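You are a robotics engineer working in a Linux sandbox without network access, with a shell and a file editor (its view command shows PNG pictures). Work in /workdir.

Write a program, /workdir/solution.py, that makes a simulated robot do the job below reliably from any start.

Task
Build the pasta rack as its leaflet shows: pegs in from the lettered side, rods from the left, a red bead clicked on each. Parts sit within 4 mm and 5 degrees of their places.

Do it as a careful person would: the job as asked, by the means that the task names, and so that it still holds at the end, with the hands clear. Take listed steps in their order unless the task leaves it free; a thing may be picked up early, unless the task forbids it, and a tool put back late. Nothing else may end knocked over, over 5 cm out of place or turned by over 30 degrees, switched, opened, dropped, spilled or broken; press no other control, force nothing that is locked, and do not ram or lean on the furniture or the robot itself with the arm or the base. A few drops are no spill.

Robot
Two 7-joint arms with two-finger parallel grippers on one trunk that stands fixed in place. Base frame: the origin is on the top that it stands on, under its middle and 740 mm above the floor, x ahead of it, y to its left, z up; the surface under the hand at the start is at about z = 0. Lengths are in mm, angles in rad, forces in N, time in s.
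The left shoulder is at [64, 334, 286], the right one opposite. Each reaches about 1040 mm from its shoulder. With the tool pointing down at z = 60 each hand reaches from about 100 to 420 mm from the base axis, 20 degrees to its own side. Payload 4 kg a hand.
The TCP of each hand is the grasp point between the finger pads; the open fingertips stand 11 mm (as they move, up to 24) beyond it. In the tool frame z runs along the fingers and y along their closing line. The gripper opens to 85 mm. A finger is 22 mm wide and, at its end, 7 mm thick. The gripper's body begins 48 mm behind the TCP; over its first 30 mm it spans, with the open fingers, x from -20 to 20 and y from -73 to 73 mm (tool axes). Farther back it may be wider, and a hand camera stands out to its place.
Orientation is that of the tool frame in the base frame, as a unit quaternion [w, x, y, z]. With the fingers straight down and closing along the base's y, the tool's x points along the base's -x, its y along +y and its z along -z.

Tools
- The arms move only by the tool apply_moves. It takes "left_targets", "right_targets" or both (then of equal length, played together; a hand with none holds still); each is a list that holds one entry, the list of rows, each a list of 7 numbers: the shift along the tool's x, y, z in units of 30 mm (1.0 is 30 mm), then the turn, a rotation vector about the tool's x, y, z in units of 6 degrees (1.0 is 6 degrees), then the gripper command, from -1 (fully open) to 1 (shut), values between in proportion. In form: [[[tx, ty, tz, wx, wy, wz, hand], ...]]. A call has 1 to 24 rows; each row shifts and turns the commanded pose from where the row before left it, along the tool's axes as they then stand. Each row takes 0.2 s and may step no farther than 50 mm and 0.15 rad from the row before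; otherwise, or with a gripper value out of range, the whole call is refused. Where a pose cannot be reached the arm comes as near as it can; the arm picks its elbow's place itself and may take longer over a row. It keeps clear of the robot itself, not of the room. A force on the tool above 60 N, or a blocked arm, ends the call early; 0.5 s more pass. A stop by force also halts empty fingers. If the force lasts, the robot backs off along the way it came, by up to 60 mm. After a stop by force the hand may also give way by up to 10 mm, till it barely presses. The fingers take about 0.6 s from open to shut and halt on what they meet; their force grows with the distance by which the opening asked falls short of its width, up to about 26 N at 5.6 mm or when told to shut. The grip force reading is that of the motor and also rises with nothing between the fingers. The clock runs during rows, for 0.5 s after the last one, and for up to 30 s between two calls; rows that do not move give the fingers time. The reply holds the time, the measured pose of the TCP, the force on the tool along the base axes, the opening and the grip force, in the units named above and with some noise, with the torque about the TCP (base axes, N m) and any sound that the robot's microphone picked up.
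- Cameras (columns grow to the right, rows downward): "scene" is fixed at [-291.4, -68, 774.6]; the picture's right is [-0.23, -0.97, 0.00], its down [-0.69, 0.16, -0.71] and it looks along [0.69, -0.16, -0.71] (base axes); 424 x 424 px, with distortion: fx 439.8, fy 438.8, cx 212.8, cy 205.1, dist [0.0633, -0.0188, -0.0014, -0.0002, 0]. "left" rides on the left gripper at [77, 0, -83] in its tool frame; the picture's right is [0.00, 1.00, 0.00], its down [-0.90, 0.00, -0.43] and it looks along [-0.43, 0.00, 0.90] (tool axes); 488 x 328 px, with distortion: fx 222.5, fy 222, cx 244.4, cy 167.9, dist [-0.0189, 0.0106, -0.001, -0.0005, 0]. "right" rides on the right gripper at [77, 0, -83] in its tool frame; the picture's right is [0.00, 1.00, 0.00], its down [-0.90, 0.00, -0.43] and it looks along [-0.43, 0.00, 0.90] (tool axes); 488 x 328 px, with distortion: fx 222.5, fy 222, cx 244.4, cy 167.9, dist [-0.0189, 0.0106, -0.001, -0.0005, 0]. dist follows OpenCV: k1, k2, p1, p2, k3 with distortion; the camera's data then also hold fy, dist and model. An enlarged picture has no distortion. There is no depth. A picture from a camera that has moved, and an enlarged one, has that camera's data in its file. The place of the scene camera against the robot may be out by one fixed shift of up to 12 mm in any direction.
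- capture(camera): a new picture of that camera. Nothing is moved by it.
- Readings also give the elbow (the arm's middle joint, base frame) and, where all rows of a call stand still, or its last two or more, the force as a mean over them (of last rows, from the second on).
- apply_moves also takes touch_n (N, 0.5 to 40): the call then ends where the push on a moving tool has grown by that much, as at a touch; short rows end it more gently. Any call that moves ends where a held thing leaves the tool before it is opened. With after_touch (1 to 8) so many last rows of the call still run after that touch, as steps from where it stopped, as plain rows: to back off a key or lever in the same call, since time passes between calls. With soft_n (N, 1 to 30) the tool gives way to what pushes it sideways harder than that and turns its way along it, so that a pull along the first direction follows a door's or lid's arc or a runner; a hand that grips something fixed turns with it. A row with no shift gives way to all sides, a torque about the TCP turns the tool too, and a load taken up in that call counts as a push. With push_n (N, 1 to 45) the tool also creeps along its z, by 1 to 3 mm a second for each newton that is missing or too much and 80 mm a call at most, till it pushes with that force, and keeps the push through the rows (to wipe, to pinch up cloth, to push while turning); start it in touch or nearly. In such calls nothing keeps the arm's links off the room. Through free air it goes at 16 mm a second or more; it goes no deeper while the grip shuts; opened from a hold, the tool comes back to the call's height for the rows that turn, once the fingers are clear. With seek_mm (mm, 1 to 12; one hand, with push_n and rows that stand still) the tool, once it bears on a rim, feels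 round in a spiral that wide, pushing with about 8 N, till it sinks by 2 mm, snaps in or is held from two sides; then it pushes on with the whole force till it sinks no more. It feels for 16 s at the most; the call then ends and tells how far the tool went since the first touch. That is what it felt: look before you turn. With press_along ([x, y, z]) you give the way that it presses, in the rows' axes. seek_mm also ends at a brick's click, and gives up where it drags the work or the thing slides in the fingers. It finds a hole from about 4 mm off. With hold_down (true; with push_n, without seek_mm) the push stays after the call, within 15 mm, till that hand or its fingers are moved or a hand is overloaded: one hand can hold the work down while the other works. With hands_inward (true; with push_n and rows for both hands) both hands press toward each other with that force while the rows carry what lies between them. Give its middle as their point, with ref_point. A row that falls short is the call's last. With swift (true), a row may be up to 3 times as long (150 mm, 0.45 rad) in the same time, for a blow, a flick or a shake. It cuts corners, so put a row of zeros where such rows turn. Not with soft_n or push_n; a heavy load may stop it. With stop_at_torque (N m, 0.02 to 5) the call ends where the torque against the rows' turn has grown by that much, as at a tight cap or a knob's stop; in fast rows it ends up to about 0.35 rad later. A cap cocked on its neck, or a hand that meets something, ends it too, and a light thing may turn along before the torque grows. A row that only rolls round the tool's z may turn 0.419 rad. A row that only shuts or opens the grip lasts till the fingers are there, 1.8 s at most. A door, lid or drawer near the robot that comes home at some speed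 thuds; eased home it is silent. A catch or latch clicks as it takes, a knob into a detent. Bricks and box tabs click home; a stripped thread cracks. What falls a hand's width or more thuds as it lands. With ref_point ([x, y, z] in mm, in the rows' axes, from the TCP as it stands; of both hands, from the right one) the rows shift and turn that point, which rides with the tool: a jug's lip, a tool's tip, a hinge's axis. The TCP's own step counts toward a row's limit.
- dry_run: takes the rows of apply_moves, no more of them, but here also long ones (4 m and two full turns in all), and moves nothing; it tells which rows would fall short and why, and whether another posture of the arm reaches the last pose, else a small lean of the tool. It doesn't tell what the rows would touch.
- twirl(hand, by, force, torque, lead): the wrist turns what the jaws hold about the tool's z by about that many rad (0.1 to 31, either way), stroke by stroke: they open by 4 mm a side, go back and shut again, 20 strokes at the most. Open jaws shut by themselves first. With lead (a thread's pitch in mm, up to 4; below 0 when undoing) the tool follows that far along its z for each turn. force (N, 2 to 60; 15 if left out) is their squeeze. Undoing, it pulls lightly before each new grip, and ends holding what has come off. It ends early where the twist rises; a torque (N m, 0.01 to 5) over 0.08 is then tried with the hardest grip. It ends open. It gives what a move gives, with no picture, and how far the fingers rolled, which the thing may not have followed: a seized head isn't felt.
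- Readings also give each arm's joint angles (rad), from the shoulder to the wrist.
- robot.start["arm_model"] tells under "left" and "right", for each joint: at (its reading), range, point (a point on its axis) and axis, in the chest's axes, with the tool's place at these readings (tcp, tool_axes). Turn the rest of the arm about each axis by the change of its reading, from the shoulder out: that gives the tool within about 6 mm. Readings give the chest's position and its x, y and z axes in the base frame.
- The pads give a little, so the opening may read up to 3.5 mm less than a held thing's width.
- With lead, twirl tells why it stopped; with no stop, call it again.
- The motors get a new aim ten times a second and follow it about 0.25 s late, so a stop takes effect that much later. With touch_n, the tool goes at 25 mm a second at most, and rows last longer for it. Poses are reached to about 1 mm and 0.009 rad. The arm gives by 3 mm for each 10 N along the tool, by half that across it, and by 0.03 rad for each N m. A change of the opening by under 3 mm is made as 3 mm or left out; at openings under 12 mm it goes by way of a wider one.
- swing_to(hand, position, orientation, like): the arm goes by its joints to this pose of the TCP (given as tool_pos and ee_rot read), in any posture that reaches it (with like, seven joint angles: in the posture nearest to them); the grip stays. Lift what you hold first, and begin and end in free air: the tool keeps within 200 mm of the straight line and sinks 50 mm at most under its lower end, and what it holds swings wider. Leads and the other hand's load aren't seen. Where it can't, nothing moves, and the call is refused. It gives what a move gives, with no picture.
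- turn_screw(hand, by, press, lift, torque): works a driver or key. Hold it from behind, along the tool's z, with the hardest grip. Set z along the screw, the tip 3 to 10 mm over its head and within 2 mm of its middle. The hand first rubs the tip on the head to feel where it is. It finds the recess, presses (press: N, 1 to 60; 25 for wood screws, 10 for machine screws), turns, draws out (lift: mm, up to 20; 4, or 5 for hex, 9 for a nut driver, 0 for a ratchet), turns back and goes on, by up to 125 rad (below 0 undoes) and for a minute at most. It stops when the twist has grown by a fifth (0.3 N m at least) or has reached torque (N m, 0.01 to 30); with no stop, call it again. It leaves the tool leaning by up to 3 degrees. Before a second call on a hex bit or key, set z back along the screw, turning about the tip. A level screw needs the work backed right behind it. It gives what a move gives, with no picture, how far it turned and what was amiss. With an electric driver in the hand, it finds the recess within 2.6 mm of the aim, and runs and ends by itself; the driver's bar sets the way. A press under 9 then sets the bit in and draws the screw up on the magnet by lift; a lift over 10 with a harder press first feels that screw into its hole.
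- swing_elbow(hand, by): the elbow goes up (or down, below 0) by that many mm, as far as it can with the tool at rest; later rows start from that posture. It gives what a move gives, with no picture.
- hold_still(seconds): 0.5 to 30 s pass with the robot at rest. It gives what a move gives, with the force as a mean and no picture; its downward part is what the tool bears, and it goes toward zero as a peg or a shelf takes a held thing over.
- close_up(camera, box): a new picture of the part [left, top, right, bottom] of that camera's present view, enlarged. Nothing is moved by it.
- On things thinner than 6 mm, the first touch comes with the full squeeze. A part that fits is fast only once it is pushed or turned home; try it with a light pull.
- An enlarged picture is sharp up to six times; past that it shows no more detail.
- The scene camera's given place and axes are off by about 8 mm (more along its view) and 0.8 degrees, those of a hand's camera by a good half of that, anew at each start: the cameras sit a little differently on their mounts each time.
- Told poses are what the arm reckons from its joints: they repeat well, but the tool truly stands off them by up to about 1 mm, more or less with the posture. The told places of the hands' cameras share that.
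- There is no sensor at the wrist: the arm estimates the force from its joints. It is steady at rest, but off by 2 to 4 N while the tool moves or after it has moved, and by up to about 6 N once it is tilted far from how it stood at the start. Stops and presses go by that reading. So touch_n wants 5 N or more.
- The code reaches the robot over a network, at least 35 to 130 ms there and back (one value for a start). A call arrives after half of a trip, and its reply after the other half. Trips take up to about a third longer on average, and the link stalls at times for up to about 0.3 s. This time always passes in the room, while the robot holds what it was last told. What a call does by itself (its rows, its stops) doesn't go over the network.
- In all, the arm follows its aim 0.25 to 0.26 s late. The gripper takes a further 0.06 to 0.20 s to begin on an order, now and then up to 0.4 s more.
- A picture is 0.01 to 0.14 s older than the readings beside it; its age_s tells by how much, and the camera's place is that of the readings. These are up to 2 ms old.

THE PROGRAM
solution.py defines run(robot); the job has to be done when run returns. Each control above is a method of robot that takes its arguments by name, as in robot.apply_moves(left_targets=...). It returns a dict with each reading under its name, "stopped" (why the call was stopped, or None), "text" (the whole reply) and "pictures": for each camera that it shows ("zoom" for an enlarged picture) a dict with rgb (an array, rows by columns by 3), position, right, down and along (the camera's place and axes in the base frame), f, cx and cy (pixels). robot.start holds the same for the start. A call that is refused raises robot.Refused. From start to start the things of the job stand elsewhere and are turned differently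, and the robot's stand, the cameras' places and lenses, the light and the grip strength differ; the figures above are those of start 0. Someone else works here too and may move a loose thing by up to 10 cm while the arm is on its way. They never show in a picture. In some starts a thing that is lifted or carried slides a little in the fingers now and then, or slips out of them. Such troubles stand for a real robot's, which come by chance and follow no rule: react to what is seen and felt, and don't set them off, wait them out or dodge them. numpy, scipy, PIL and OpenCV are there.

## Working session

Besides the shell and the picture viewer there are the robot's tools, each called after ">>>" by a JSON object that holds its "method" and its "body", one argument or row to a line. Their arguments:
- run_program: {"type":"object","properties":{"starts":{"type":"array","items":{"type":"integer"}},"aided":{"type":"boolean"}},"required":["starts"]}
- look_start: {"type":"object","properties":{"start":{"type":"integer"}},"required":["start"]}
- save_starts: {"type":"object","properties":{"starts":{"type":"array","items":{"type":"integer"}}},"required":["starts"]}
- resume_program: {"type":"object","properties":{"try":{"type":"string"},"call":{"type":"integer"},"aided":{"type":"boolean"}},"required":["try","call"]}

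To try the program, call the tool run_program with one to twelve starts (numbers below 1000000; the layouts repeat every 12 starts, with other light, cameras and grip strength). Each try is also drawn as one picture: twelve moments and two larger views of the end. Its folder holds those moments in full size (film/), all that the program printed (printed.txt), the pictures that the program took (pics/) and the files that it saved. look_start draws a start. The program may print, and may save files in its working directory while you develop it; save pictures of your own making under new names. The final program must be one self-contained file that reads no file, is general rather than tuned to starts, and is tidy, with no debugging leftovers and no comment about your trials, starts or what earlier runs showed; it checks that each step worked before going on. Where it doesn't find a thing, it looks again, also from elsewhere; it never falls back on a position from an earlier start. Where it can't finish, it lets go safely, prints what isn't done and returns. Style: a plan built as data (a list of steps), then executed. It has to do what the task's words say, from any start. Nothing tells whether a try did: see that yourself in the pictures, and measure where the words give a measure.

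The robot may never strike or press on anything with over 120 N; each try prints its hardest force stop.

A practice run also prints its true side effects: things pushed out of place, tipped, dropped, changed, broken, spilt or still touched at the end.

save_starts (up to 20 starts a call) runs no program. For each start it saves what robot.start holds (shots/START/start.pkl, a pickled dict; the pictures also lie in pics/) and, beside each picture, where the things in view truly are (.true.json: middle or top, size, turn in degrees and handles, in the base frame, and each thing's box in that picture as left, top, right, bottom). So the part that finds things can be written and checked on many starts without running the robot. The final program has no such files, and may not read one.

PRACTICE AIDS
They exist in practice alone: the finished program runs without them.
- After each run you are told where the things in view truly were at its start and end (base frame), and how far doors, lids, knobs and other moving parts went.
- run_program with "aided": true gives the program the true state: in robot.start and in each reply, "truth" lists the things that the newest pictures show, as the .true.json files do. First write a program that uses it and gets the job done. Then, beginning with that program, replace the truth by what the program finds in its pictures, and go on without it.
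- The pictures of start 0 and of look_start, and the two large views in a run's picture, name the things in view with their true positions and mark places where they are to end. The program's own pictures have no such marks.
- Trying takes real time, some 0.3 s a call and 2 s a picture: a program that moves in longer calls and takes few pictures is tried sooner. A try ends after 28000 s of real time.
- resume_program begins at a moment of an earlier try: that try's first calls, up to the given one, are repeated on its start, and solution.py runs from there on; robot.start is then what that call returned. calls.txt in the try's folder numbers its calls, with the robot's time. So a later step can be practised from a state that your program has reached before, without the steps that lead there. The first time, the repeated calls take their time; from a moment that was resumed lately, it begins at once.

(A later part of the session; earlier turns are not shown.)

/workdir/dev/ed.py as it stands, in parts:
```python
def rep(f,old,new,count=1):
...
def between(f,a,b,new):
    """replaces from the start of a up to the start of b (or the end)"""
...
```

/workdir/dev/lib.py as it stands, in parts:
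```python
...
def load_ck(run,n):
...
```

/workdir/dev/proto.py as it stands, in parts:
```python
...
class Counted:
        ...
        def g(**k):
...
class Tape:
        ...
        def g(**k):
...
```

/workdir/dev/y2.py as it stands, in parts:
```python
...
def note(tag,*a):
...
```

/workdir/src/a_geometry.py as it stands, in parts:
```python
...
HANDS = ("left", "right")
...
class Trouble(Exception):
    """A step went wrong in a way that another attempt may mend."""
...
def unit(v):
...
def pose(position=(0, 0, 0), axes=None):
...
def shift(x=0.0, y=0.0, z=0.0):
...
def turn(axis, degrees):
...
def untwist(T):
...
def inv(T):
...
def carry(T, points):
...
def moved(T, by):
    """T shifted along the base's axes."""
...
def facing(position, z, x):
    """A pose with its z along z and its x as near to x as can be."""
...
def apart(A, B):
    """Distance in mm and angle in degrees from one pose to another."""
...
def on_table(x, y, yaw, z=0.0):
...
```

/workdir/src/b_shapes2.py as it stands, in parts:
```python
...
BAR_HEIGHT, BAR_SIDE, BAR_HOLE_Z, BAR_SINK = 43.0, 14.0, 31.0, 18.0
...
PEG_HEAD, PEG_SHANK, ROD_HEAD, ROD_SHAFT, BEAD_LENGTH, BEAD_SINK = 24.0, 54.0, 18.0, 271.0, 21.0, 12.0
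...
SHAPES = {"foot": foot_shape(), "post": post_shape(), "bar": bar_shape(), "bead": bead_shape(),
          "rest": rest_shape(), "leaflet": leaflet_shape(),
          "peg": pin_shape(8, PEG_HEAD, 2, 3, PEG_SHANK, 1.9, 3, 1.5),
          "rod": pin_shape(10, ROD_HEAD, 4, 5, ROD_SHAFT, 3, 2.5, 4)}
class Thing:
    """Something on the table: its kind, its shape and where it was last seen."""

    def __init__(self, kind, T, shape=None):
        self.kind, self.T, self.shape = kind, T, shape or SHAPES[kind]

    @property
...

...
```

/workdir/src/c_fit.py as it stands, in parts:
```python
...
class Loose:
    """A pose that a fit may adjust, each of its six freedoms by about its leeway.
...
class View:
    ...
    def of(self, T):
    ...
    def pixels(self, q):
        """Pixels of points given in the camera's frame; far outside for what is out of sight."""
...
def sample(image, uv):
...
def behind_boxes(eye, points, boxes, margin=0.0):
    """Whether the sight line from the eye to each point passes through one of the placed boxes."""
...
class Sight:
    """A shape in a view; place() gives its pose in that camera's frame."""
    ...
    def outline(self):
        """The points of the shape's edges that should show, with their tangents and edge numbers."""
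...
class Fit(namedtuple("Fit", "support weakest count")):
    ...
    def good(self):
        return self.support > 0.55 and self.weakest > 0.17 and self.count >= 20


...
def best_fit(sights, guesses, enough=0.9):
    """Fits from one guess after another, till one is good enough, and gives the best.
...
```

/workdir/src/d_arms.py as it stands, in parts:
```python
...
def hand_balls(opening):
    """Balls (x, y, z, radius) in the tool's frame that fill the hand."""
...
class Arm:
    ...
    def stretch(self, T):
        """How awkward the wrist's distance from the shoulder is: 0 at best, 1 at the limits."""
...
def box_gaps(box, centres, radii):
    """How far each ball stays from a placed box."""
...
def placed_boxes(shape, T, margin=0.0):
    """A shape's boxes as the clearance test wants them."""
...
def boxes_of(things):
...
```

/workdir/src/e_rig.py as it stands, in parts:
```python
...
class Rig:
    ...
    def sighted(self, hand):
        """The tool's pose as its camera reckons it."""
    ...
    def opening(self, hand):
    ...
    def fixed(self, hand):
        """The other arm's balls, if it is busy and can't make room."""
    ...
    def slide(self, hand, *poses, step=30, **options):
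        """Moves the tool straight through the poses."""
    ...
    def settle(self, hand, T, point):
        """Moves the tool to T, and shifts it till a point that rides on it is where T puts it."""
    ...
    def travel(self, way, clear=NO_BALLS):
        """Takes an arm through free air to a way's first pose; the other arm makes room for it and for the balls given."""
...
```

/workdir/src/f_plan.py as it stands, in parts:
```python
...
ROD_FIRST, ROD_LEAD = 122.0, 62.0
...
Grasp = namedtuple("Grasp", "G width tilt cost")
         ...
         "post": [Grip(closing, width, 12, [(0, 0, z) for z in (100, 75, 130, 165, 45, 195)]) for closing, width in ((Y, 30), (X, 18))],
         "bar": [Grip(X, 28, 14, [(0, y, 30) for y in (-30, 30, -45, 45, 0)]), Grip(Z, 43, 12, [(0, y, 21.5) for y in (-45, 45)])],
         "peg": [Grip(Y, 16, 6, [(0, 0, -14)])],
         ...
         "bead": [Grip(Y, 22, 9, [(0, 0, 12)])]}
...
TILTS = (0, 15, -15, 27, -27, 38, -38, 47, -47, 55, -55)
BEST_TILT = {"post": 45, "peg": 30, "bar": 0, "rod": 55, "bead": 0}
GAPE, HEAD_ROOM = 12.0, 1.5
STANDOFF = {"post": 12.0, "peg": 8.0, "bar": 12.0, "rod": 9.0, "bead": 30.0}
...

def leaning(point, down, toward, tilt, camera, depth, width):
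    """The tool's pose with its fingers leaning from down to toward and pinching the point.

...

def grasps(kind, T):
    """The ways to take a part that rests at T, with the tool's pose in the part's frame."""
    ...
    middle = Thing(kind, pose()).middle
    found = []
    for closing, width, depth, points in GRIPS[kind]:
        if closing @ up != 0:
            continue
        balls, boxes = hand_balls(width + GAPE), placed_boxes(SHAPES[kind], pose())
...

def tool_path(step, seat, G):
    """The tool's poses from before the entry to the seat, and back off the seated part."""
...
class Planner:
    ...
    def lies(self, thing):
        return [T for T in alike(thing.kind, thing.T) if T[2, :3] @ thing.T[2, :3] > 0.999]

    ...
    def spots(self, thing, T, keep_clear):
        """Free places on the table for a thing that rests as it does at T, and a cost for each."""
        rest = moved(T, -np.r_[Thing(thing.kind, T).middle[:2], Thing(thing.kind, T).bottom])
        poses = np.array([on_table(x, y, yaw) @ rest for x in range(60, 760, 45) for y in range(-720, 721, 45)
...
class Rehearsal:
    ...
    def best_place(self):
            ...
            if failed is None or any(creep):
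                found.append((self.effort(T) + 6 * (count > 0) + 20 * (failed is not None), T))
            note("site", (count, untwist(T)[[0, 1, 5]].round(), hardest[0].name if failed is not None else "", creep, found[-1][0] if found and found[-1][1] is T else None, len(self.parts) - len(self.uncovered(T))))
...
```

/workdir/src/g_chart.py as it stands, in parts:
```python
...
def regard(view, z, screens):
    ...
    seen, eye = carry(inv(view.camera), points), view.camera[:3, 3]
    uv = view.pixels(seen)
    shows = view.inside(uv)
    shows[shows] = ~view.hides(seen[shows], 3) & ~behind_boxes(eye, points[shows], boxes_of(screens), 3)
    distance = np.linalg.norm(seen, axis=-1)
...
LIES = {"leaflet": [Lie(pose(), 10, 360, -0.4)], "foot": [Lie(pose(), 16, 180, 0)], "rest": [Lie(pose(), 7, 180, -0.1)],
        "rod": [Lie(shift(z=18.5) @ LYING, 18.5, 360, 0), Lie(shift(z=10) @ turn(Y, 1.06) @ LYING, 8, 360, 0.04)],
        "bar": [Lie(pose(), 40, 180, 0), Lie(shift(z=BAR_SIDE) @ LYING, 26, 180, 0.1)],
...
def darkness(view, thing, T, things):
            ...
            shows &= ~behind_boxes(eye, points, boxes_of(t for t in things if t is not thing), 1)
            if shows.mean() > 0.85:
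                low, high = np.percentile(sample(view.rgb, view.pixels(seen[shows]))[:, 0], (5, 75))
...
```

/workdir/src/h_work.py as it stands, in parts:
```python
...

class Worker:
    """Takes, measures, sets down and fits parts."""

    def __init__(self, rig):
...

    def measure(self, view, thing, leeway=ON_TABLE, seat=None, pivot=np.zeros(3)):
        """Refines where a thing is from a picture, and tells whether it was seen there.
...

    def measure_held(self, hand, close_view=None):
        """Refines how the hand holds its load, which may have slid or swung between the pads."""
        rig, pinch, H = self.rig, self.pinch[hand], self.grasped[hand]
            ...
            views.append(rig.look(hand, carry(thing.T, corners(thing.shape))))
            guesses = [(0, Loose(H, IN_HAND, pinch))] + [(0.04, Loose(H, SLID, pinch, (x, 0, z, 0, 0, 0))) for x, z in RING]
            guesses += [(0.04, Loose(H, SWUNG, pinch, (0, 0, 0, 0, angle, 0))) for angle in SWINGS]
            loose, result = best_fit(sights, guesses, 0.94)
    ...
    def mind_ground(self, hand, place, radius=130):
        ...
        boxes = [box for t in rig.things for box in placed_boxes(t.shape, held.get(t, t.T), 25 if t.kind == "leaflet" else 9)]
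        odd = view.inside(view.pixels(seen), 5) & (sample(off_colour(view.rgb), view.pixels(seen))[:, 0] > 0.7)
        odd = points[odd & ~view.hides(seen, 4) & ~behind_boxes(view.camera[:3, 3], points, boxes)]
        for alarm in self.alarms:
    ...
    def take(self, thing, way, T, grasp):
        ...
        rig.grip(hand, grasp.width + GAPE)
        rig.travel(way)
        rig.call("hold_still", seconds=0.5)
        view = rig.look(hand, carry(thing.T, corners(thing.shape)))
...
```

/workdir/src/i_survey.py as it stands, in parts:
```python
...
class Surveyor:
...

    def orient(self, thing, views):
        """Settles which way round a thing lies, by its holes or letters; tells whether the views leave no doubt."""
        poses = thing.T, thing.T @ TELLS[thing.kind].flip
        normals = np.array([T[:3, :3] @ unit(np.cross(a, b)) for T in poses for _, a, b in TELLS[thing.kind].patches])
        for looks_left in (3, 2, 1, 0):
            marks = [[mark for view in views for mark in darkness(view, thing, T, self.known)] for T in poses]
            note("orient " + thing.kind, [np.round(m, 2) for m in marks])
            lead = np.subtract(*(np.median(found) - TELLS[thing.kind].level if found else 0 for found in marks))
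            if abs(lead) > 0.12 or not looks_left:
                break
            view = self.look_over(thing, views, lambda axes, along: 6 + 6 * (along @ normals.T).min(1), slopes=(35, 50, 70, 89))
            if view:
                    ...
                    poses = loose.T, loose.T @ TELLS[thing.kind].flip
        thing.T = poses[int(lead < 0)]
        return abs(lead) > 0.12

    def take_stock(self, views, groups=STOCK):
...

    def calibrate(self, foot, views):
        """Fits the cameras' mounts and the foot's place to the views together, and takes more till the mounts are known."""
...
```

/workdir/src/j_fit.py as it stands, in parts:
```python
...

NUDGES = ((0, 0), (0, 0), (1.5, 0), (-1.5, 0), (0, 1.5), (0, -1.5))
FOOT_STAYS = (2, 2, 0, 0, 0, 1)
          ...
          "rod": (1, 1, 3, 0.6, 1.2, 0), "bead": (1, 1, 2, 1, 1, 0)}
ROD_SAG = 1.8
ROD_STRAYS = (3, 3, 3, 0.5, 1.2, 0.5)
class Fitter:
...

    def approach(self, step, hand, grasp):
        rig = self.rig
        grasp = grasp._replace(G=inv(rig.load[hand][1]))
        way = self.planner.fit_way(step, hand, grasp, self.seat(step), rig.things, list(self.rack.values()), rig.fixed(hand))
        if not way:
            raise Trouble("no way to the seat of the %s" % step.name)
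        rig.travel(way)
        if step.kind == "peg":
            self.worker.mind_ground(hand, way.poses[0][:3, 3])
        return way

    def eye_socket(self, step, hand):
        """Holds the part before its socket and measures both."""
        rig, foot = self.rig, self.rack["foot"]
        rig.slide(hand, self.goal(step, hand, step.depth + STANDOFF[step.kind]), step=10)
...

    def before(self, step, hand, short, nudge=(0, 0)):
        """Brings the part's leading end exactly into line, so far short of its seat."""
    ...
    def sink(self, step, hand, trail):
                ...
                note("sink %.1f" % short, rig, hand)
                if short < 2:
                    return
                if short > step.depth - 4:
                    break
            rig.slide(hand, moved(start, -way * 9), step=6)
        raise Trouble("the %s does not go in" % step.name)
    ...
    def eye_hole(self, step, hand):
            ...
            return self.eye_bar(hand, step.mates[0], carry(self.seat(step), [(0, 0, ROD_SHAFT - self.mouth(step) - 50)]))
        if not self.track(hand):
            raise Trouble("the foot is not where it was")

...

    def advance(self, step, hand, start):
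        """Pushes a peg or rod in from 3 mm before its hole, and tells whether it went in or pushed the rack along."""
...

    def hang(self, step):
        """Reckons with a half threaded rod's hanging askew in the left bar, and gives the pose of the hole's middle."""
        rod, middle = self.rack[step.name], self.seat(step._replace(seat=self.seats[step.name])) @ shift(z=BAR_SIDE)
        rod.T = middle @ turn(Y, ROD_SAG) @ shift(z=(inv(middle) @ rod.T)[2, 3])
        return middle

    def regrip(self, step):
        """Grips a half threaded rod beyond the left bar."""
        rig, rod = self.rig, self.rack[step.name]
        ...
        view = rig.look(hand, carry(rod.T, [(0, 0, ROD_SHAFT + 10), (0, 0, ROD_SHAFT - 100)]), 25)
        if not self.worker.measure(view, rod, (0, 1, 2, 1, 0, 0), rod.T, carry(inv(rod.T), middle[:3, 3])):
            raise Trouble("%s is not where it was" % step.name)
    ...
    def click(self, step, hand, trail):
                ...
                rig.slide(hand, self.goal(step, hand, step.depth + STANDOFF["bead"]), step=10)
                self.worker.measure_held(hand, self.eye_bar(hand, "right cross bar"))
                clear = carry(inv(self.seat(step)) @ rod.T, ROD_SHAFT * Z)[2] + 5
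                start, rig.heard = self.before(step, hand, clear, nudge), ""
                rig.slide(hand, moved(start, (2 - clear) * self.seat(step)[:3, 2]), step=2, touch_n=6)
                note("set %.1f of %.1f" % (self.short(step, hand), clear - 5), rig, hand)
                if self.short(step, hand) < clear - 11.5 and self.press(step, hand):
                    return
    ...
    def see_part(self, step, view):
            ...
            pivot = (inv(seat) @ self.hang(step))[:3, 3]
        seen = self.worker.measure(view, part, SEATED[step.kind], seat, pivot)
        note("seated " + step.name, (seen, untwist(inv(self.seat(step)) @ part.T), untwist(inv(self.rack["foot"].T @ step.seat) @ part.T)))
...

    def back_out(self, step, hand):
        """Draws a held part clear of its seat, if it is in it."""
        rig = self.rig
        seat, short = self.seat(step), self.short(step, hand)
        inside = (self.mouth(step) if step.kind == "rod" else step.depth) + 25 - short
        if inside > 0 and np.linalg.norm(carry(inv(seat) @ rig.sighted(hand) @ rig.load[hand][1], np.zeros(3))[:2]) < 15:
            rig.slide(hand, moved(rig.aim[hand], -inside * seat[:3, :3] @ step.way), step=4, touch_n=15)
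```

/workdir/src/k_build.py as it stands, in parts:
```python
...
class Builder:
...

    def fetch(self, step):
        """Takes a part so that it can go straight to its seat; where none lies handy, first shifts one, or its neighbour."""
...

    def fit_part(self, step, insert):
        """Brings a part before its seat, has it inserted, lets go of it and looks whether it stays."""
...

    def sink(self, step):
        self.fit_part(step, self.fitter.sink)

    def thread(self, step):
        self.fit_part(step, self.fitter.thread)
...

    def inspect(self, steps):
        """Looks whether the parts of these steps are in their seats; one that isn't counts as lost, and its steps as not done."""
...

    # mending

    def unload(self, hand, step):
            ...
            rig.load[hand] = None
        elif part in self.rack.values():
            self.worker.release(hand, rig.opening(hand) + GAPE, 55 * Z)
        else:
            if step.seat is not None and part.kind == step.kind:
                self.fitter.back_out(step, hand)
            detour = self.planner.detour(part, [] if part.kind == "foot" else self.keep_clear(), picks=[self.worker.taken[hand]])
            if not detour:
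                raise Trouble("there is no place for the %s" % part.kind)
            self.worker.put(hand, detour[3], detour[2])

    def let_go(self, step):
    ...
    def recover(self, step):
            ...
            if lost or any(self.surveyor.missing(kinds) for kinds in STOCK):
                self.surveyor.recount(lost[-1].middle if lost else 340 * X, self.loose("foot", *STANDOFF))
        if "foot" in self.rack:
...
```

```bash
cd /workdir; for r in 035_start7 037_start22; do grep "seated" runs/$r/log.txt | tail -16 | sed 's/array//g; s/  */ /g; s/np.True_/T/' | cut -c1-170; echo; done; sed -n '/^class Space/,/def tool_clearance/p' src/d_arms.py
```

```text
#1022 seated left peg (True, ([-2.58, 1.49, -0.18, 0.01, 0.03, -0. ]), ([-2.58, 1.49, -0.18, 0.01, 0.03, -0. ]))
#1026 seated right peg (True, ([-3.92, 1.7 , 0.32, -0.02, 0.05, 0. ]), ([-3.92, 1.7 , 0.32, -0.02, 0.05, 0. ]))
#1027 seated left cross bar (True, ([ 0.96, 0.25, 0.12, 0.08, -0.22, -0.47]), ([ 1.45, 0.48, 0.13, 0.16, -0.04, -0.27]))
#1028 seated right cross bar (True, ([ 0.41, -0.61, 0.04, 0.19, -0.12, -0.03]), ([ 0.9 , 0.34, 0.03, 0.08, 0.02, -0.27]))
#1029 seated rod 1 (np.False_, ([-0.16, 0.02, 2.52, -0.04, -0.13, 0. ]), ([-0.28, -0.44, 3.53, -0.07, -0.13, 0. ]))
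#1033 seated rod 1 (True, ([ 3.2 , -3.11, 0.25, 0.02, 0.04, -0. ]), ([ 3.08, -3.58, 1.26, -0.01, 0.05, -0. ]))
#1034 seated rod 2 (True, ([ 8.3 , -3.4 , -0.36, 0.04, 0.37, -0.01]), ([ 8.3 , -3.86, 0.87, 0.01, 0.36, -0.01]))
#1035 seated rod 3 (False, ([-0.08, -0.1 , 1.24, -0.06, -0.03, 0. ]), ([ 0.04, -0.56, 2.67, -0.08, -0.05, 0. ]))
#1038 seated rod 3 (True, ([-1.4 , -1.26, 0.41, -0.17, 0.13, 0.01]), ([-1.28, -1.72, 1.83, -0.19, 0.11, 0.01]))
#1039 seated rod 4 (True, ([-1.77, -0.13, 0.49, 0.08, -0.02, 0. ]), ([-1.53, -0.59, 2.12, 0.05, -0.06, 0. ]))
#1040 seated rod 5 (True, ([-0.84, 0.14, -0. , -0. , -0.01, -0. ]), ([-0.48, -0.32, 1.85, -0.02, -0.07, 0. ]))
#1043 seated bead 1 (True, ([-2.44, -0.96, -0.01, 0. , -0.01, 0. ]), ([-2.53, -1.32, 0.49, -0.02, 0. , 0. ]))
#1044 seated bead 2 (True, ([-0.3 , -0.66, -1.8 , 0.17, -0.07, 0. ]), ([-0.33, -1.02, -1.1 , 0.15, -0.08, 0. ]))
#1045 seated bead 3 (True, ([-0.51, 2.28, 0.05, 0.01, -0.04, 0. ]), ([-0.48, 1.92, 0.96, -0.01, -0.06, 0. ]))
#1046 seated bead 4 (True, ([-0.49, 1.45, 0.04, 0. , 0.05, 0. ]), ([-0.42, 1.09, 1.15, -0.02, 0.01, 0. ]))
#1047 seated bead 5 (True, ([-0.74, 0.9 , 0.56, -0.07, -0.03, -0. ]), ([-0.61, 0.55, 1.88, -0.1 , -0.08, -0. ]))

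#1071 seated left peg (True, ([ 0.05, 0.15, 0.4 , 0.04, 0.01, -0. ]), ([ 0.05, 0.15, 0.4 , 0.04, 0.01, -0. ]))
#1074 seated right peg (True, ([-0.21, 0.35, -0.17, -0.07, 0.23, 0. ]), ([-0.21, 0.35, -0.17, -0.07, 0.23, 0. ]))
#1075 seated left cross bar (True, ([ 0.25, 0.49, -0.5 , -0.05, -0.78, -0.92]), ([ 1.15, 0.15, -0.5 , 0.08, -0.57, -0.55]))
#1076 seated right cross bar (True, ([-1.09, 1.2 , -0.07, -0.17, -0.81, 0. ]), ([-1.68, 0.35, -0.07, 0.01, -1.02, 0.15]))
#1077 seated rod 1 (True, ([-0.83, -0.37, 0.02, -0.03, 0.23, 0. ]), ([-1.61, -0.61, 0.03, -0.02, 0.34, 0. ]))
#1078 seated rod 2 (True, ([-0.86, 0.86, -0.61, -0.01, 0.11, 0. ]), ([-1.57, 0.62, -0.18, 0.01, 0.2 , 0. ]))
#1079 seated rod 3 (True, ([-0.88, 0.67, -2.33, 0.01, 0.16, -0. ]), ([-1.53, 0.43, -1.48, 0.03, 0.24, -0. ]))
#1080 seated rod 4 (True, ([-2.85, 1.52, -0.72, -0.01, 0.05, -0. ]), ([-3.43, 1.28, 0.55, 0.01, 0.12, -0. ]))
#1081 seated rod 5 (True, ([-1.34, -0.52, 0.73, -0.17, -0.32, -0.02]), ([-1.86, -0.76, 2.42, -0.16, -0.27, -0.02]))
#1082 seated bead 1 (False, ([ 0.17, 1.92, 2.11, -0.36, -0.09, -0. ]), ([-0.11, 1.6 , 0.11, -0.35, 0.02, -0. ]))
#1086 seated bead 1 (True, ([-4.98, 3.88, 1.51, 0.05, 0.16, 0. ]), ([-5.26, 3.56, -0.48, 0.07, 0.27, 0. ]))
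#1087 seated bead 2 (True, ([-4.17, 2.79, 1.85, 0.18, 0.14, 0. ]), ([-4.46, 2.47, -0.25, 0.19, 0.23, -0. ]))
#1088 seated bead 3 (True, ([-4.59, 2.42, 0.65, 0.07, 0.13, 0. ]), ([-4.88, 2.11, -1.56, 0.09, 0.21, 0. ]))
#1089 seated bead 4 (True, ([-3.86, 1.87, -1.57, 0.08, 0.05, 0. ]), ([-4.15, 1.55, -3.9 , 0.1 , 0.11, 0. ]))
#1090 seated bead 5 (False, ([-0.77, 0.15, 1.06, -0.48, -0.26, 0. ]), ([-1.06, -0.17, -1.38, -0.47, -0.21, 0. ]))
#1093 seated bead 5 (True, ([-4. , 2.52, 4.44, -0.05, -0.16, 0. ]), ([-4.28, 2.2 , 2. , -0.03, -0.11, 0. ]))

class Space:
    """The room that one arm has among boxes, walls and other balls.

    Its tool bears the hand's balls and the load's; the load may touch the boxes called mates.
    """

    def __init__(self, arm, hand, load, boxes, mates, walls, others):
        self.arm, self.tool_balls, self.walls, self.others = arm, np.vstack([hand, load]), walls, others
        self.bare = LIMB_BALLS + len(hand)
        self.boxes = [(box, np.inf) for box in boxes] + [(box, self.bare) for box in mates]
        self.top = max((box[2][1][2] for box, _ in self.boxes), default=0)

    def surroundings(self, centres, radii, first=0):
        """For each set of balls, its least distance from the table, the walls and the boxes."""
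        padded = radii + np.where(radii > 40, 10, 0)
        gaps = centres[..., 2] - radii + np.where(np.arange(len(radii)) + first < self.bare, 0.5, 6)
        for normal, offset in self.walls:
            gaps = np.minimum(gaps, offset - centres @ normal - padded)
        rows, columns = np.nonzero(centres[..., 2] - padded < self.top + 30)
        near, size, least = centres[rows, columns], padded[columns], gaps[rows, columns]
        if len(near):
            reach = size[:, None] + 30
            lowest, highest = near - reach, near + reach
            bottom, top = lowest.min(0), highest.max(0)
            for box, limit in self.boxes:
                low, high = box[2]
                if (top > low).all() and (bottom < high).all():
                    close = np.nonzero(((highest > low) & (lowest < high)).all(1) & (columns + first < limit))[0]
                    least[close] = np.minimum(least[close], box_gaps(box, near[close], size[close]))
            gaps[rows, columns] = least
        return gaps.min(1)

    def tool_clearance(self, poses):
```

```bash
cd /workdir; grep -n "measure foot .* n \(42\|34\|58\|77\) .*WIDE" runs/03[5-7]*/log.txt | sed 's/  */ /g'; grep -h "measure post" runs/037*/log.txt | awk '$8<20' | sed 's/  */ /g' | head -8; grep -h -B1 -A3 "measure post" runs/037_start22/log.txt | sed 's/  */ /g; s/array//g' | cut -c1-150 | head -40; cat /tmp/t8.py | head -30
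```

```text
runs/037_start16/log.txt:103:#157 measure foot sup 0.99 0.99 n 34 [ 2.4 -0.25 -0. 0. 0. -0.16] WIDE
runs/037_start16/log.txt:128:#210 measure foot sup 0.96 0.63 n 58 [ 2.92 -0.16 -0. 0. 0. -0.13] WIDE
runs/037_start18/log.txt:146:#254 measure foot sup 0.90 0.82 n 77 [ 0.05 -0.77 -0. 0. 0. -0.37] WIDE
runs/037_start21/log.txt:407:#639 measure foot sup 0.99 0.97 n 42 [ 4.58 0.62 0. 0. 0. -2.88] WIDE
#363 measure post sup 0.99 0.99 n 8 [ 0.01 -0.07 -0. 0.37 0.04 -0.03] 
#474 measure post sup 0.99 0.99 n 10 [ 0.01 -0.05 -0. 0.28 0.05 -0.03] 
#555 measure post sup 0.87 0.88 n 12 [ 0.01 -0.05 -0. 0.26 0.05 -0.02] 
#634 measure post sup 0.87 0.88 n 12 [ 0.01 -0.05 -0. 0.25 0.05 -0.02] 
#713 measure post sup 1.00 1.00 n 10 [ 0.01 -0.05 -0. 0.26 0.05 -0.02] 
#792 measure post sup 0.91 0.92 n 12 [ 0.01 -0.05 -0. 0.27 0.05 -0.03] 
#871 measure post sup 0.87 0.88 n 12 [ 0.01 -0.05 -0. 0.25 0.05 -0.02] 
#950 measure post sup 0.87 0.88 n 12 [ 0.01 -0.05 -0. 0.27 0.05 -0.03] 
#120 fetch left post ('right', 47, ([ 17., 0., 139.]), ([ 458., -288., 9.]))
#125 measure post sup 0.97 0.79 n 194 [ 0.92 0.6 0. 0. 0. -0.22] 
#126 ground (14, ([ 388., -304., 8.]))
#126 TROUBLE something unknown lies in the hand's way
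 + post mid [ 458.7 -287.8 9. ] yaw 91.5 mark 1.92 score 0.94 sup 0.98 0.98
--
#145 fetch left post ('right', 47, ([ 17., 0., 174.]), ([ 458., -289., 9.]))
#151 measure post sup 1.00 0.98 n 178 [ 0.25 1.77 0. 0. 0. -0.29] 
#152 ground (2, ([ 346., -366., 8.]))
#155 grip t=360.4 pos [ 460.5 -346.4 25.7] F [1.8 1.7 2. ] open 30.0 27.6 | None | []
#157 lifted t=362.8 pos [ 460.6 -346.2 95.6] F [2.4 0. 0.9] open 30.0 28.1 | None | []
--
#169 sink -1.7 t=387.5 pos [289.1 157.6 192.8] F [3.5 0.4 8.3] open 30.0 27.5 | None | []
#172 measure post sup 0.98 0.93 n 162 [-0.04 0.14 -1.13 -0.08 0.12 0.1 ] 
#172 seated left post (True, ([-0.04, 0.14, -1.13, -0.08, 0.12, 0.1 ]), ([-0.04, 0.14, -1.13, -0.08, 0.12, 0.1 ]))
======== cpu 218
#172 STEP right post sink 390.3
#172 fetch right post ('right', 55, ([-15., 0., 110.]), ([ 520., -236., 9.]))
#177 measure post sup 1.00 1.00 n 138 [-0.09 -1.87 -0. 0. 0. 0.06] 
#178 ground (0, '')
#181 grip t=403.7 pos [ 521.2 -232.3 25.4] F [ 2.8 -0.6 3. ] open 30.0 28.4 | None | []
#183 lifted t=406.1 pos [ 520.4 -232.5 95.2] F [ 0.8 -0.8 0.5] open 30.0 28.3 | None | []
--
#192 sink 1.7 t=423.1 pos [276. -40.9 131.3] F [2. 1.2 3.5] open 30.0 28.1 | stopped in row 14 (right hand): the force on the tool changed by as much 
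#195 measure post sup 0.98 0.94 n 100 [-0.07 -0.07 -0. 0.06 -0.26 0.04] 
#195 seated right post (True, ([-0.07, -0.07, -0. , 0.06, -0.26, 0.04]), ([-0.07, -0.07, -0. , 0.06, -0.26, 0.04]))
======== cpu 221
#195 STEP left peg thread 425.5
--
#349 held bar sup 1.00 1.00 n 101 [ 0.08 -0.44 0.02 -0.09 -0. -0.11] 
#355 measure post sup 0.95 0.76 n 131 [0.52 0.3 0.05 0.09 0.33 0.11] 
#356 held bar sup 0.99 0.98 n 99 [-0.07 -0.42 0.08 -0.02 0.04 -0.15] 
#360 sink 0.3 t=660.3 pos [344.9 170.5 271.6] F [-0.9 -1. -2.4] open 27.9 27.8 | stopped in row 9 (left hand): the force on the tool changed by as muc
#363 measure bar sup 0.99 0.97 n 178 [ 1.37 -0.28 0.22 -0.04 0.01 -0. ] 
--
#377 held bar sup 1.00 1.00 n 101 [ 0.04 -0.48 -0.49 -0.09 0.13 -0.13] 
#382 measure post sup 1.00 0.99 n 128 [ 0.16 -0.08 -0.08 -0.17 0.36 0.04] 
#383 held bar sup 0.99 0.95 n 101 [-0.02 -0.44 -0.31 -0.08 0.04 -0.14] 
#387 sink 0.3 t=700.3 pos [319. -59.4 270.8] F [ 0.1 -0.7 5.6] open 27.9 27.8 | None | []
#390 measure bar sup 1.00 0.99 n 173 [ 1.44 0.51 0.2 -0.09 -0.01 -0.17] 
exec(open('/workdir/dev/lib.py').read())
b=load_ck('037_start23',282); rig=b.rig; pl=b.planner
print(rig.walls,rig.edges)
for peg in b.loose('peg'):
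  print(peg.T.round(2))
  for hand in HANDS:
    for g in grasps('peg',peg.T)[::2]:
        at=peg.T@g.G; arm=rig.arms[hand]; sp=rig.space(hand,g.width+GAPE,things=[])
        q=arm.postures(at); 
        if len(q): print(hand,g.tilt,at[:3,2].round(1),'%.2f'%arm.stretch(at),sp.tool_clearance([at]),len(q),sp.gaps(q)[sp.gaps(q).min(1).argmax()])
```

```bash
cd /workdir; cp -r src /tmp/src_037; cat > /tmp/e1.py <<'EOF'
import sys; sys.path.insert(0,'/workdir/dev')
from ed import *
rep('c_fit.py','self.count >= 20','self.count >= 12')
rep('b_shapes2.py','''its kind, its shape and where it was last seen."""

    def __init__(self, kind, T, shape=None):
        self.kind, self.T, self.shape = kind, T, shape or SHAPES[kind]
''','''its kind, its shape, where it was last seen and whether it surely lies that way round."""

    def __init__(self, kind, T, shape=None):
        self.kind, self.T, self.shape, self.sure = kind, T, shape or SHAPES[kind], True
''')
# ---- plan
rep('f_plan.py','[(0, y, 30) for y in (-30, 30, -45, 45, 0)]','[(0, y, 30) for y in (0, -12, 12)]')
rep('f_plan.py','"peg": 30, "bar": 0,','"peg": 30, "bar": 15,')
rep('f_plan.py','GAPE, HEAD_ROOM = 12.0, 1.5','GAPE, HEAD_ROOM, ROD_DIP = 12.0, 1.5, 1.06')
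rep('f_plan.py','''def leaning(point,''','''def can_roll(kind, T):
    return SYMMETRY[kind] > 2 and abs(T[2, 2]) < 0.5


def squared(kind, T):
    """T, or for a round part that lies on its side the like pose whose x points up."""
    return facing(T[:3, 3], T[:3, 2], Z) if can_roll(kind, T) else T


def leaning(point,''')
between('f_plan.py','def grasps(kind, T):','def tool_path','''def grasps(kind, T, roll=0):
    """The ways to take a part that rests at T, with the tool's pose in the part's squared frame, rolled about its z."""
    T, middle, found = squared(kind, T), Thing(kind, pose()).middle, []
    up = np.round(T[2, :3])
    for closing, width, depth, points in GRIPS[kind]:
        if closing @ up != 0:
            continue
        balls, boxes = hand_balls(width + GAPE), placed_boxes(SHAPES[kind], pose())
        lowest = 2 + (width / 2 + GAPE / 2 + 5) * np.sin(np.radians(abs(roll)))
        for point, tilt, camera in itertools.product(points, TILTS, (1, -1)):
            G = leaning(point, -up, np.cross(up, closing), tilt, camera, min(depth, carry(T, point)[2] - lowest), width)
            if point[2] < 0:
                G = moved(G, -max(carry(G, balls[:, :3])[balls[:, 3] < 4, 2].max() + 3.8 + HEAD_ROOM, 0) * Z)
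            if min(box_gaps(box, carry(G, balls[:, :3]), balls[:, 3]).min() for box in boxes) > 1:
                cost = np.linalg.norm((point - middle) * (1 - up ** 2)) / 100 + abs(roll) / 8
                found.append(Grasp(turn(Z, roll) @ G, width, abs(tilt), cost))
    return found


''')
rep('f_plan.py','''        return [T for T in alike(thing.kind, thing.T) if T[2, :3] @ thing.T[2, :3] > 0.999]''',
'''        square = squared(thing.kind, thing.T)
        return [T for T in alike(thing.kind, square) if T[2, :3] @ square[2, :3] > 0.999]''')
rep('f_plan.py','''        found = []
        for hand in HANDS:
            options = [(self.rig.arms[hand].stretch(T @ grasp.G) + grasp.tilt / 40 + grasp.cost, T, grasp)
                       for grasp in grasps(thing.kind, thing.T) for T in self.lies(thing)[::3]]''',
'''        found, rolls = [], (0, 12, -12) if can_roll(thing.kind, thing.T) else (0,)
        for hand in HANDS:
            options = [(self.rig.arms[hand].stretch(T @ grasp.G) + grasp.tilt / 40 + grasp.cost, T, grasp)
                       for roll in rolls for grasp in grasps(thing.kind, thing.T, roll) for T in self.lies(thing)[::3]]''')
rep('f_plan.py','''        rest = moved(T, -np.r_[''','''        if thing.kind == "rod":
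            T = turn(unit(np.cross(Z, T[:3, 2])), ROD_DIP + np.degrees(np.arcsin(T[2, 2]))) @ T
        rest = moved(T, -np.r_[''')
rep('f_plan.py','self.effort(T) + 6 * (count > 0) + 20','self.effort(T) + (T[1, 3] / 130) ** 2 + 6 * (count > 0) + 20')
rep('g_chart.py','turn(Y, 1.06)','turn(Y, ROD_DIP)')
rep('g_chart.py','''            if shows.mean() > 0.85:''','''            if shows.mean() > 0.5 and shows[np.abs(shares).max(1) < 0.5].mean() > 0.7:''')
# ---- work
rep('h_work.py','''

class Worker:''','''Search = namedtuple("Search", "leeway shifts")
ACROSS = Search((15, 15, 0, 0, 0, 5), [(x, y, 0) for x, y in RING])
LENGTHWISE = Search((0, 0, 15, 0, 0, 0), [(0, 0, z) for z in (0, -7, 7, -15, 15)])


class Worker:''')
between('h_work.py','    def measure(self, view','    def measure_held','''    def measure(self, view, thing, leeway=ON_TABLE, seat=None, pivot=np.zeros(3), search=ACROSS):
        """Refines where a thing is from a picture, and tells whether it was seen there; None if too little of it could show.

        A thing on the table slides about; one with a seat sways about a point of that.
        """
        anchor, pivot = (thing.T, pose(thing.middle)) if seat is None else (seat, seat @ pose(pivot))
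        start, screens = untwist(inv(pivot) @ thing.T @ inv(anchor) @ pivot), self.screens(view, thing)

        def sights(loose):
            return [Sight(view, thing.shape, lambda: view.of(loose.T), screens)]

        guesses = [(0, Loose(anchor, leeway, pivot, start))]
        shown = len(sights(guesses[0][1])[0].outline()[0])
        if shown < 20:
            note("hidden", (thing.kind, shown))
            return None
        if shown > 60 or thing.kind in ("peg", "bead"):
            guesses += [(0.08, Loose(anchor, np.maximum(leeway, search.leeway), pivot, start + (*by, 0, 0, 0))) for by in search.shifts]
        loose, result = best_fit(sights, guesses, 0.8)
        note("measure", thing.kind, sights(loose)[0], loose, result)
        if result.good:
            thing.T = loose.T
        return bool(result.good)

''')
rep('h_work.py','[(0.04, Loose(H, SLID','[(0.07, Loose(H, SLID')
rep('h_work.py','[(0.04, Loose(H, SWUNG','[(0.07, Loose(H, SWUNG')
rep('h_work.py','''which may have slid or swung between the pads."""''','''which may have slid or swung between the pads; tells whether it has kept still."""''')
rep('h_work.py','''        odd = view.inside(view.pixels(seen), 5) & (sample(off_colour(view.rgb), view.pixels(seen))[:, 0] > 0.7)
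''','''        uv = view.pixels(seen)
        odd = view.inside(uv, 5) & (sample(off_colour(view.rgb), uv)[:, 0] > 0.7) & (sample(view.rgb, uv) @ (1.0, 0, -1.0) > 22)
''')
# ---- survey
between('i_survey.py','    def orient(self','        for looks_left in (3','''    def orient(self, thing, views):
        """Settles which way round a thing lies, by its holes or letters, and notes whether the views leave any doubt."""
        poses, boxes = (thing.T, thing.T @ TELLS[thing.kind].flip), boxes_of(t for t in self.known if t is not thing)
        patches = [(carry(T, centre), T[:3, :3] @ unit(np.cross(a, b))) for T in poses for centre, a, b in TELLS[thing.kind].patches]

        def dislike(axes, along):
            return np.min([6 + 6 * along @ normal + 6 * behind_boxes(centre, thing.middle - 300 * along, boxes, 3) for centre, normal in patches], 0)

''')
rep('i_survey.py','lambda axes, along: 6 + 6 * (along @ normals.T).min(1), slopes','dislike, slopes')
rep('i_survey.py','''        thing.T = poses[int(lead < 0)]
        return abs(lead) > 0.12
''','''        thing.T, thing.sure = poses[int(lead < 0)], abs(lead) > 0.12
''')
rep('i_survey.py','''    def calibrate(self''','''    def find_rack(self, foot, parts):
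        """Looks afresh for the foot, which has been moved with the parts on it."""
        views = []
        self.look_round(views, np.linalg.norm(PLOTS - foot.middle[:2], axis=-1) < 260)
        found = candidates("foot", 1, views, [thing for thing in self.known if thing not in parts], self.rig.edges)
        mark, seen, *_ = max(found, key=lambda entry: entry[0], default=(0, None))
        if mark < LIKELY:
            raise Trouble("the foot is not to be found")
        note("cand", seen, mark, _[0], (_[1], True))
        change = min((seen.T, seen.T @ turn(Z, 180)), key=lambda T: apart(T, foot.T)[1]) @ inv(foot.T)
        for part in parts:
            part.T = change @ part.T

    def calibrate(self''')
# ---- fit
rep('j_fit.py','NUDGES = ((0, 0), (0, 0), (1.5, 0), (-1.5, 0), (0, 1.5), (0, -1.5))','NUDGES = ((0, 0), (0, 0), (2, 0), (-2, 0), (0, 1.3), (0, -1.3), (3.5, 0), (-3.5, 0))')
between('j_fit.py','    def approach(self','        rig.travel(way)\n        if step.kind == "peg"','''    def approach(self, step, hand, grasp):
        """Brings a held part before its seat, spun as little as may be from what was planned."""
        rig, (part, H) = self.rig, self.rig.load[hand]
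        choices = [(spin, inv(H @ spin)) for spin in sorted(alike(step.kind, pose()), key=lambda spin: -spin[0, 0])]
        if np.less(apart(inv(H), grasp.G), (3, 4)).all():
            choices.insert(1, (pose(), grasp.G))
        for spin, G in choices:
            way = self.planner.fit_way(step, hand, grasp._replace(G=G), self.seat(step), rig.things, list(self.rack.values()), rig.fixed(hand))
            if way:
                break
        else:
            raise Trouble("no way to the seat of the %s" % step.name)
        rig.load[hand], self.worker.grasped[hand] = (part, H @ spin), self.worker.grasped[hand] @ spin
''')
between('j_fit.py','    def before(self','    def sink(self','''    def before(self, step, hand, short, nudge):
        """Brings the part's leading end into line, so far short of its seat, but for a nudge across and along the closing line."""
        rig, goal, way = self.rig, self.goal(step, hand, short), self.seat(step)[:3, 2]
        lead = carry(rig.load[hand][1], {"peg": PEG_SHANK, "rod": ROD_SHAFT}.get(step.kind, 0) * Z)
        across = unit(np.cross(way, goal[:3, 1])) if abs(way @ goal[:3, 1]) < 0.7 else goal[:3, 0]
        return rig.settle(hand, moved(goal, nudge[0] * across + nudge[1] * np.cross(across, way)), lead)

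    def at_home(self, step, hand):
        """Whether the held part has gone into its seat, rather than given way in the fingers."""
        self.worker.measure_held(hand)
        return self.short(step, hand) < 3 and apart(self.seat(step), self.rig.sighted(hand) @ self.rig.load[hand][1])[1] < 4

''')
rep('j_fit.py','''                if short < 2:
                    return
                if short > step.depth - 4:
                    break
''','''                if not 2 <= short <= step.depth - 4:
                    break
            if short < 2 and self.at_home(step, hand):
                return
''')
between('j_fit.py','    def advance(self','    def thread(self','''    def upright(self, step, hand):
        """Measures what a peg or rod is going into, and tells whether that still stands as it should."""
        try:
            self.eye_hole(step, hand)
        except Trouble:
            return False
        return abs(self.rack[step.mates[0]].T[2, 0]) < np.radians(2)

    def advance(self, step, hand, start):
        """Pushes a peg or rod in from 3 mm before its hole, and tells whether it went in or pushed the rack along."""
        way, stride, inside = self.seat(step)[:3, 2], 15, -3
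        for _ in range(8):
            start = moved(start, stride * way)
            self.rig.slide(hand, start, step=4, touch_n=10)
            note("pushed", self.rig, hand)
            if not self.upright(step, hand):
                return False
            short = self.short(step, hand)
            note("inside", np.array([inside + stride, self.mouth(step) - short, short]))
            if self.mouth(step) - short < inside + stride - 6.5:
                return False
            if short < 1.5 or stride < 8:
                return short < 4
            inside = self.mouth(step) - short
            stride = min(short, 42 if inside > 18 else 13)
        return False

''')
between('j_fit.py','    def hang(self','    def regrip(self','''    def hang(self, step):
        """Reckons with a partly threaded rod's hanging askew in the left bar, and gives the pose of the hole's middle."""
        rod, middle = self.rack[step.name], self.seat(step._replace(seat=self.seats[step.name])) @ shift(z=BAR_SIDE)
        behind = -(inv(middle) @ rod.T)[2, 3]
        rod.T = middle @ turn(Y, np.interp(behind, *ROD_SAG)) @ shift(z=-behind)
        return middle

''')
rep('j_fit.py','ROD_SAG = 1.8','ROD_SAG = (52, 56, 88, 94, 116, 122), (0, -1.8, -1.8, 0, 0, 1.8)')
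rep('j_fit.py','carry(inv(rod.T), middle[:3, 3])):','carry(inv(rod.T), middle[:3, 3]), LENGTHWISE):')
rep('j_fit.py','''                self.worker.measure_held(hand, self.eye_bar(hand, "right cross bar"))
''','''                self.worker.measure_held(hand, self.eye_bar(hand, "right cross bar"))
                if not np.less(apart(rig.load[hand][1], as_taken), (3, 8)).all():
                    raise Trouble("%s has shifted in the fingers" % step.name)
''')
rep('j_fit.py','''        self.track(hand)
        self.back(step, helper''','''        as_taken = rig.load[hand][1]
        self.track(hand)
        self.back(step, helper''')
rep('j_fit.py','clear - 11.5','clear - 14')
between('j_fit.py','        seen = self.worker.measure(view, part, SEATED','    def back_out','''        was, seen = part.T, self.worker.measure(view, part, SEATED[step.kind], seat, pivot)
        note("seated " + step.name, (seen, untwist(inv(self.seat(step)) @ part.T), untwist(inv(self.rack["foot"].T @ step.seat) @ part.T)))
        if step.kind == "rod" and step.action == "thread":
            part.T = was
        elif step.kind not in ("post", "bar"):
            part.T = seat @ shift(z=np.clip((inv(seat) @ part.T)[2, 3], -2, 2))
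        return seen

''')
between('j_fit.py','    def back_out(self','        if inside > 0','''    def back_out(self, step, hand):
        """Draws a held part clear of its seat, if it is in it; a rod that was being fed goes back halfway."""
        rig, seat = self.rig, self.seat(step)
        clear = ROD_SHAFT - ROD_FIRST if step.action == "feed" else (self.mouth(step) if step.kind == "rod" else step.depth) + 25
        inside = clear - self.short(step, hand)
''')
# ---- build
between('k_build.py','    def fetch(self','    def fit_part','''    def make_sure(self, part):
        """Looks again which way round a part lies; where its neighbours hide that, after moving it into the open."""
        self.surveyor.orient(part, [])
        detour = not part.sure and self.planner.detour(part, self.keep_clear() + [Thing(part.kind, part.T)])
        if detour:
            self.worker.move(part, detour)
            self.surveyor.orient(part, [])
        part.sure = True

    def detours(self, step, parts):
        """Moves that may bring a part within reach of its seat: of the part itself, or of a neighbour that hems it in."""
        rig, planner, rack = self.rig, self.planner, list(self.rack.values())
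        for part in parts:
            yield part, planner.staging(step, self.fitter.seat(step), part, rig.things, rack, self.keep_clear())
        for part in parts:
            neighbours = sorted(self.loose(*STANDOFF), key=lambda t: (t is part, -overlap(t, part) + 20 * rig.random.random()))[:3]
            if not planner.picks(part, rig.things, 1) and planner.picks(part, [t for t in rig.things if t not in neighbours], 1):
                for neighbour in neighbours:
                    yield neighbour, planner.detour(neighbour, self.keep_clear() + [Thing(t.kind, t.T) for t in (part, neighbour)])
        for part in parts:
            yield part, planner.detour(part, self.keep_clear() + [Thing(part.kind, part.T)])

    def fetch(self, step):
        """Takes a part so that it can go straight to its seat; where none lies handy, first shifts one, or its neighbour."""
        for _ in range(4):
            parts, target, rack = self.loose(step.kind), self.fitter.seat(step), list(self.rack.values())
            if not parts:
                raise Trouble("no %s is to be found" % step.kind)
            for part in parts:
                if not part.sure:
                    self.make_sure(part)
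            found = [(*way, part) for part in parts for way in [self.planner.direct(step, target, part, self.rig.things, rack)] if way]
            if found:
                _, pick, T, grasp, part = min(found, key=lambda entry: entry[0])
                note("fetch " + step.name, (pick.hand, grasp.tilt, grasp.G[:3, 3].round(), part.middle.round()))
                self.worker.take(part, pick, T, grasp)
                return pick.hand, grasp
            part, detour = next((entry for entry in self.detours(step, parts) if entry[1]), (None, None))
            if not detour:
                break
            self.worker.move(part, detour)
        raise Trouble("no %s can be brought to its seat" % step.kind)

''')
between('k_build.py','    def inspect(self','    # mending','''    def gone(self, step):
        """Whether a fitted part has left its seat: no view shows it there, and two should have."""
        misses = 0
        for view in self.surveyor.views_of(self.rack[step.name]):
            seen = self.fitter.see_part(step, view)
            if seen:
                return False
            misses += seen is not None
        return misses > 1

    def inspect(self, steps):
        """Looks for the parts of these steps, unless they bear others; one that is gone counts as lost, and its steps as not done."""
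        lost = []
        for step in steps[::-1]:
            if not any(step.name in past.mates for past in self.done) and self.gone(step):
                self.rig.things.remove(self.rack.pop(step.name))
                self.done = [past for past in self.done if past.name != step.name]
                lost.append(step.name)
        if lost:
            raise Trouble("not in its seat: " + ", ".join(lost))

    def check(self, step=None):
        """Looks the whole rack over, as far as it is built; a bare foot that was moved is to be stood up anew."""
        foot = self.rack["foot"]
        if not any(self.fitter.see_foot(view) for view in self.surveyor.views_of(foot)):
            self.surveyor.find_rack(foot, list(self.rack.values()))
            if len(self.rack) == 1:
                self.done = [past for past in self.done if past.name != "foot"]
                self.rack.clear()
        self.inspect(list({past.name: past for past in self.done if past.seat is not None}.values()))

''')
rep('k_build.py','''        elif part in self.rack.values():
            self.worker.release(hand, rig.opening(hand) + GAPE, 55 * Z)
        else:
            if step.seat is not None and part.kind == step.kind:
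                self.fitter.back_out(step, hand)
            detour''','''            return
        if step.seat is not None and part.kind == step.kind:
            self.fitter.back_out(step, hand)
        if part in self.rack.values():
            self.worker.release(hand, rig.opening(hand) + GAPE, 55 * Z)
        else:
            detour''')
rep('k_build.py','''                self.surveyor.recount(lost[-1].middle if lost else 340 * X, self.loose("foot", *STANDOFF))''',
'''                near = [*self.loose("foot"), *self.rack.values(), *lost]
                self.surveyor.recount(near[-1].middle if near else 340 * X, self.loose("foot", *STANDOFF))''')
EOF
python /tmp/e1.py && dev/b.sh && sed -n '/def unload/,/def let_go/p' src/k_build.py; sed -n '/    def sink(self/,/def track/p' src/j_fit.py
```

```text
    def unload(self, hand, step):
        """Frees a hand of its load: a half threaded rod stays in its bar, anything else goes back on the table."""
        rig, (part, H) = self.rig, self.rig.load[hand]
        part.T = rig.sighted(hand) @ H
        if rig.opening(hand) < 3:
            rig.load[hand] = None
            return
        if step.seat is not None and part.kind == step.kind:
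            self.fitter.back_out(step, hand)
        if part in self.rack.values():
            self.worker.release(hand, rig.opening(hand) + GAPE, 55 * Z)
        else:
            detour = self.planner.detour(part, [] if part.kind == "foot" else self.keep_clear(), picks=[self.worker.taken[hand]])
            if not detour:
                raise Trouble("there is no place for the %s" % part.kind)
            self.worker.put(hand, detour[3], detour[2])

    def let_go(self, step):
    def sink(self, step, hand, trail):
        """Lowers a post or bar gently into its seat, and starts afresh where it meets the rim."""
        rig, eye = self.rig, self.eye_socket if step.kind == "post" else self.eye_post
        for nudge in NUDGES:
            eye(step, hand)
            way = self.seat(step)[:3, :3] @ step.way
            start = self.before(step, hand, step.depth + 3, nudge)
            for touch in (9, 14):
                rig.slide(hand, moved(start, way * (step.depth + 7)), step=3, touch_n=touch)
                short = self.short(step, hand)
                note("sink %.1f" % short, rig, hand)
                if not 2 <= short <= step.depth - 4:
                    break
            if short < 2 and self.at_home(step, hand):
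                return
            rig.slide(hand, moved(start, -way * 9), step=6)
        raise Trouble("the %s does not go in" % step.name)

    def track(self, hand):
```

```bash
cd /workdir; sed -i 's/self.short(step, hand) < 3 and apart/self.short(step, hand) < 4 and apart/; s/< np.radians(2)$/< np.radians(1.8)/' src/j_fit.py; cat > /tmp/t9.py <<'EOF'
exec(open('/workdir/dev/lib.py').read())
for run,n in (('037_start12',398),('037_start23',282),('037_start14',316)):
    b=load_ck(run,n); rig=b.rig; pl=b.planner; step=b.to_do()[0]; t=time.time()
    parts=b.loose(step.kind); print(run,step.name,[p.middle.round() for p in parts])
    print(' direct',[bool(pl.direct(step,b.fitter.seat(step),p,rig.things,list(b.rack.values()))) for p in parts])
    for p in parts: print(' picks',[(round(c,1),w.hand,g.tilt,g.cost.round(1),(T@g.G)[:3,3].round(1)) for c,w,T,g in pl.picks(p,rig.things)][:3])
    part,d=next((e for e in b.detours(step,parts) if e[1]),(None,None))
    print(' detour',part and (part.kind,part.middle.round(),Thing(part.kind,d[3]).middle.round()),time.time()-t)
b=load_ck('037_start22',sorted(int(f[-8:-4]) for f in glob.glob('/workdir/runs/037_start22/ck/*'))[-3]); rig=b.rig; pl=b.planner; step=b.to_do()[0]; print(step.name)
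p=b.loose('bead')[0]; m=p.middle
for yaw in range(0,360,60):
    p.T=on_table(m[0],m[1],yaw)@LIES['bead'][1].T; t=time.time()
    d=pl.direct(step,b.fitter.seat(step),p,rig.things,list(b.rack.values())); print(yaw,d and (d[1].hand,d[3].tilt,round(d[0],1)), len(grasps('bead',p.T)), len(pl.fittings(step,b.fitter.seat(step),p.T,rig.things)),time.time()-t)
EOF
OMP_NUM_THREADS=1 python /tmp/t9.py
```

```text
037_start12 right peg [array([ 768., -606.,    8.])]
 direct [False]
 picks [(np.float64(3.6), 'right', 0, np.float64(1.8), array([ 751.9, -631. ,   29.4])), (np.float64(3.7), 'right', 0, np.float64(1.8), array([ 751.9, -631. ,   29.4])), (np.float64(4.1), 'right', 15, np.float64(1.8), array([ 750. , -634.2,   31.4]))]
 detour ('peg', array([ 768., -606.,    8.]), array([ 645., -630.,    8.])) 3.023423910140991
037_start23 left peg [array([  18., -206.,    8.]), array([  35., -155.,    8.])]
 direct [False, False]
 picks [(np.float64(3.8), 'left', 15, np.float64(1.8), array([   9.6, -173.9,   31.4]))]
 picks [(np.float64(4.0), 'left', 38, np.float64(1.8), array([  22.7, -135.4,   31.1])), (np.float64(4.2), 'left', 38, np.float64(1.8), array([  22.7, -135.4,   31.1])), (np.float64(4.7), 'left', 47, np.float64(1.8), array([  24.8, -137.9,   29.8]))]
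 detour ('peg', array([  18., -206.,    8.]), array([ 195., -270.,    8.])) 3.7379584312438965
037_start14 right peg [array([ 328., -454.,    8.])]
 direct [True]
 picks [(np.float64(2.1), 'right', 27, np.float64(0.3), array([ 315.1, -434.2,   28.3])), (np.float64(2.2), 'right', 15, np.float64(0.3), array([ 315.1, -434.2,   28. ])), (np.float64(2.2), 'right', 27, np.float64(0.3), array([ 315.1, -434.2,   28.3]))]
 detour ('peg', array([ 328., -454.,    8.]), array([ 330., -495.,    8.])) 4.965526580810547
bead 5
0 None 22 28 0.24322080612182617
60 None 22 28 0.22779107093811035
120 None 22 28 0.2576608657836914
180 None 22 28 0.25669336318969727
240 None 22 28 0.24999523162841797
300 None 22 28 0.2418515682220459
```

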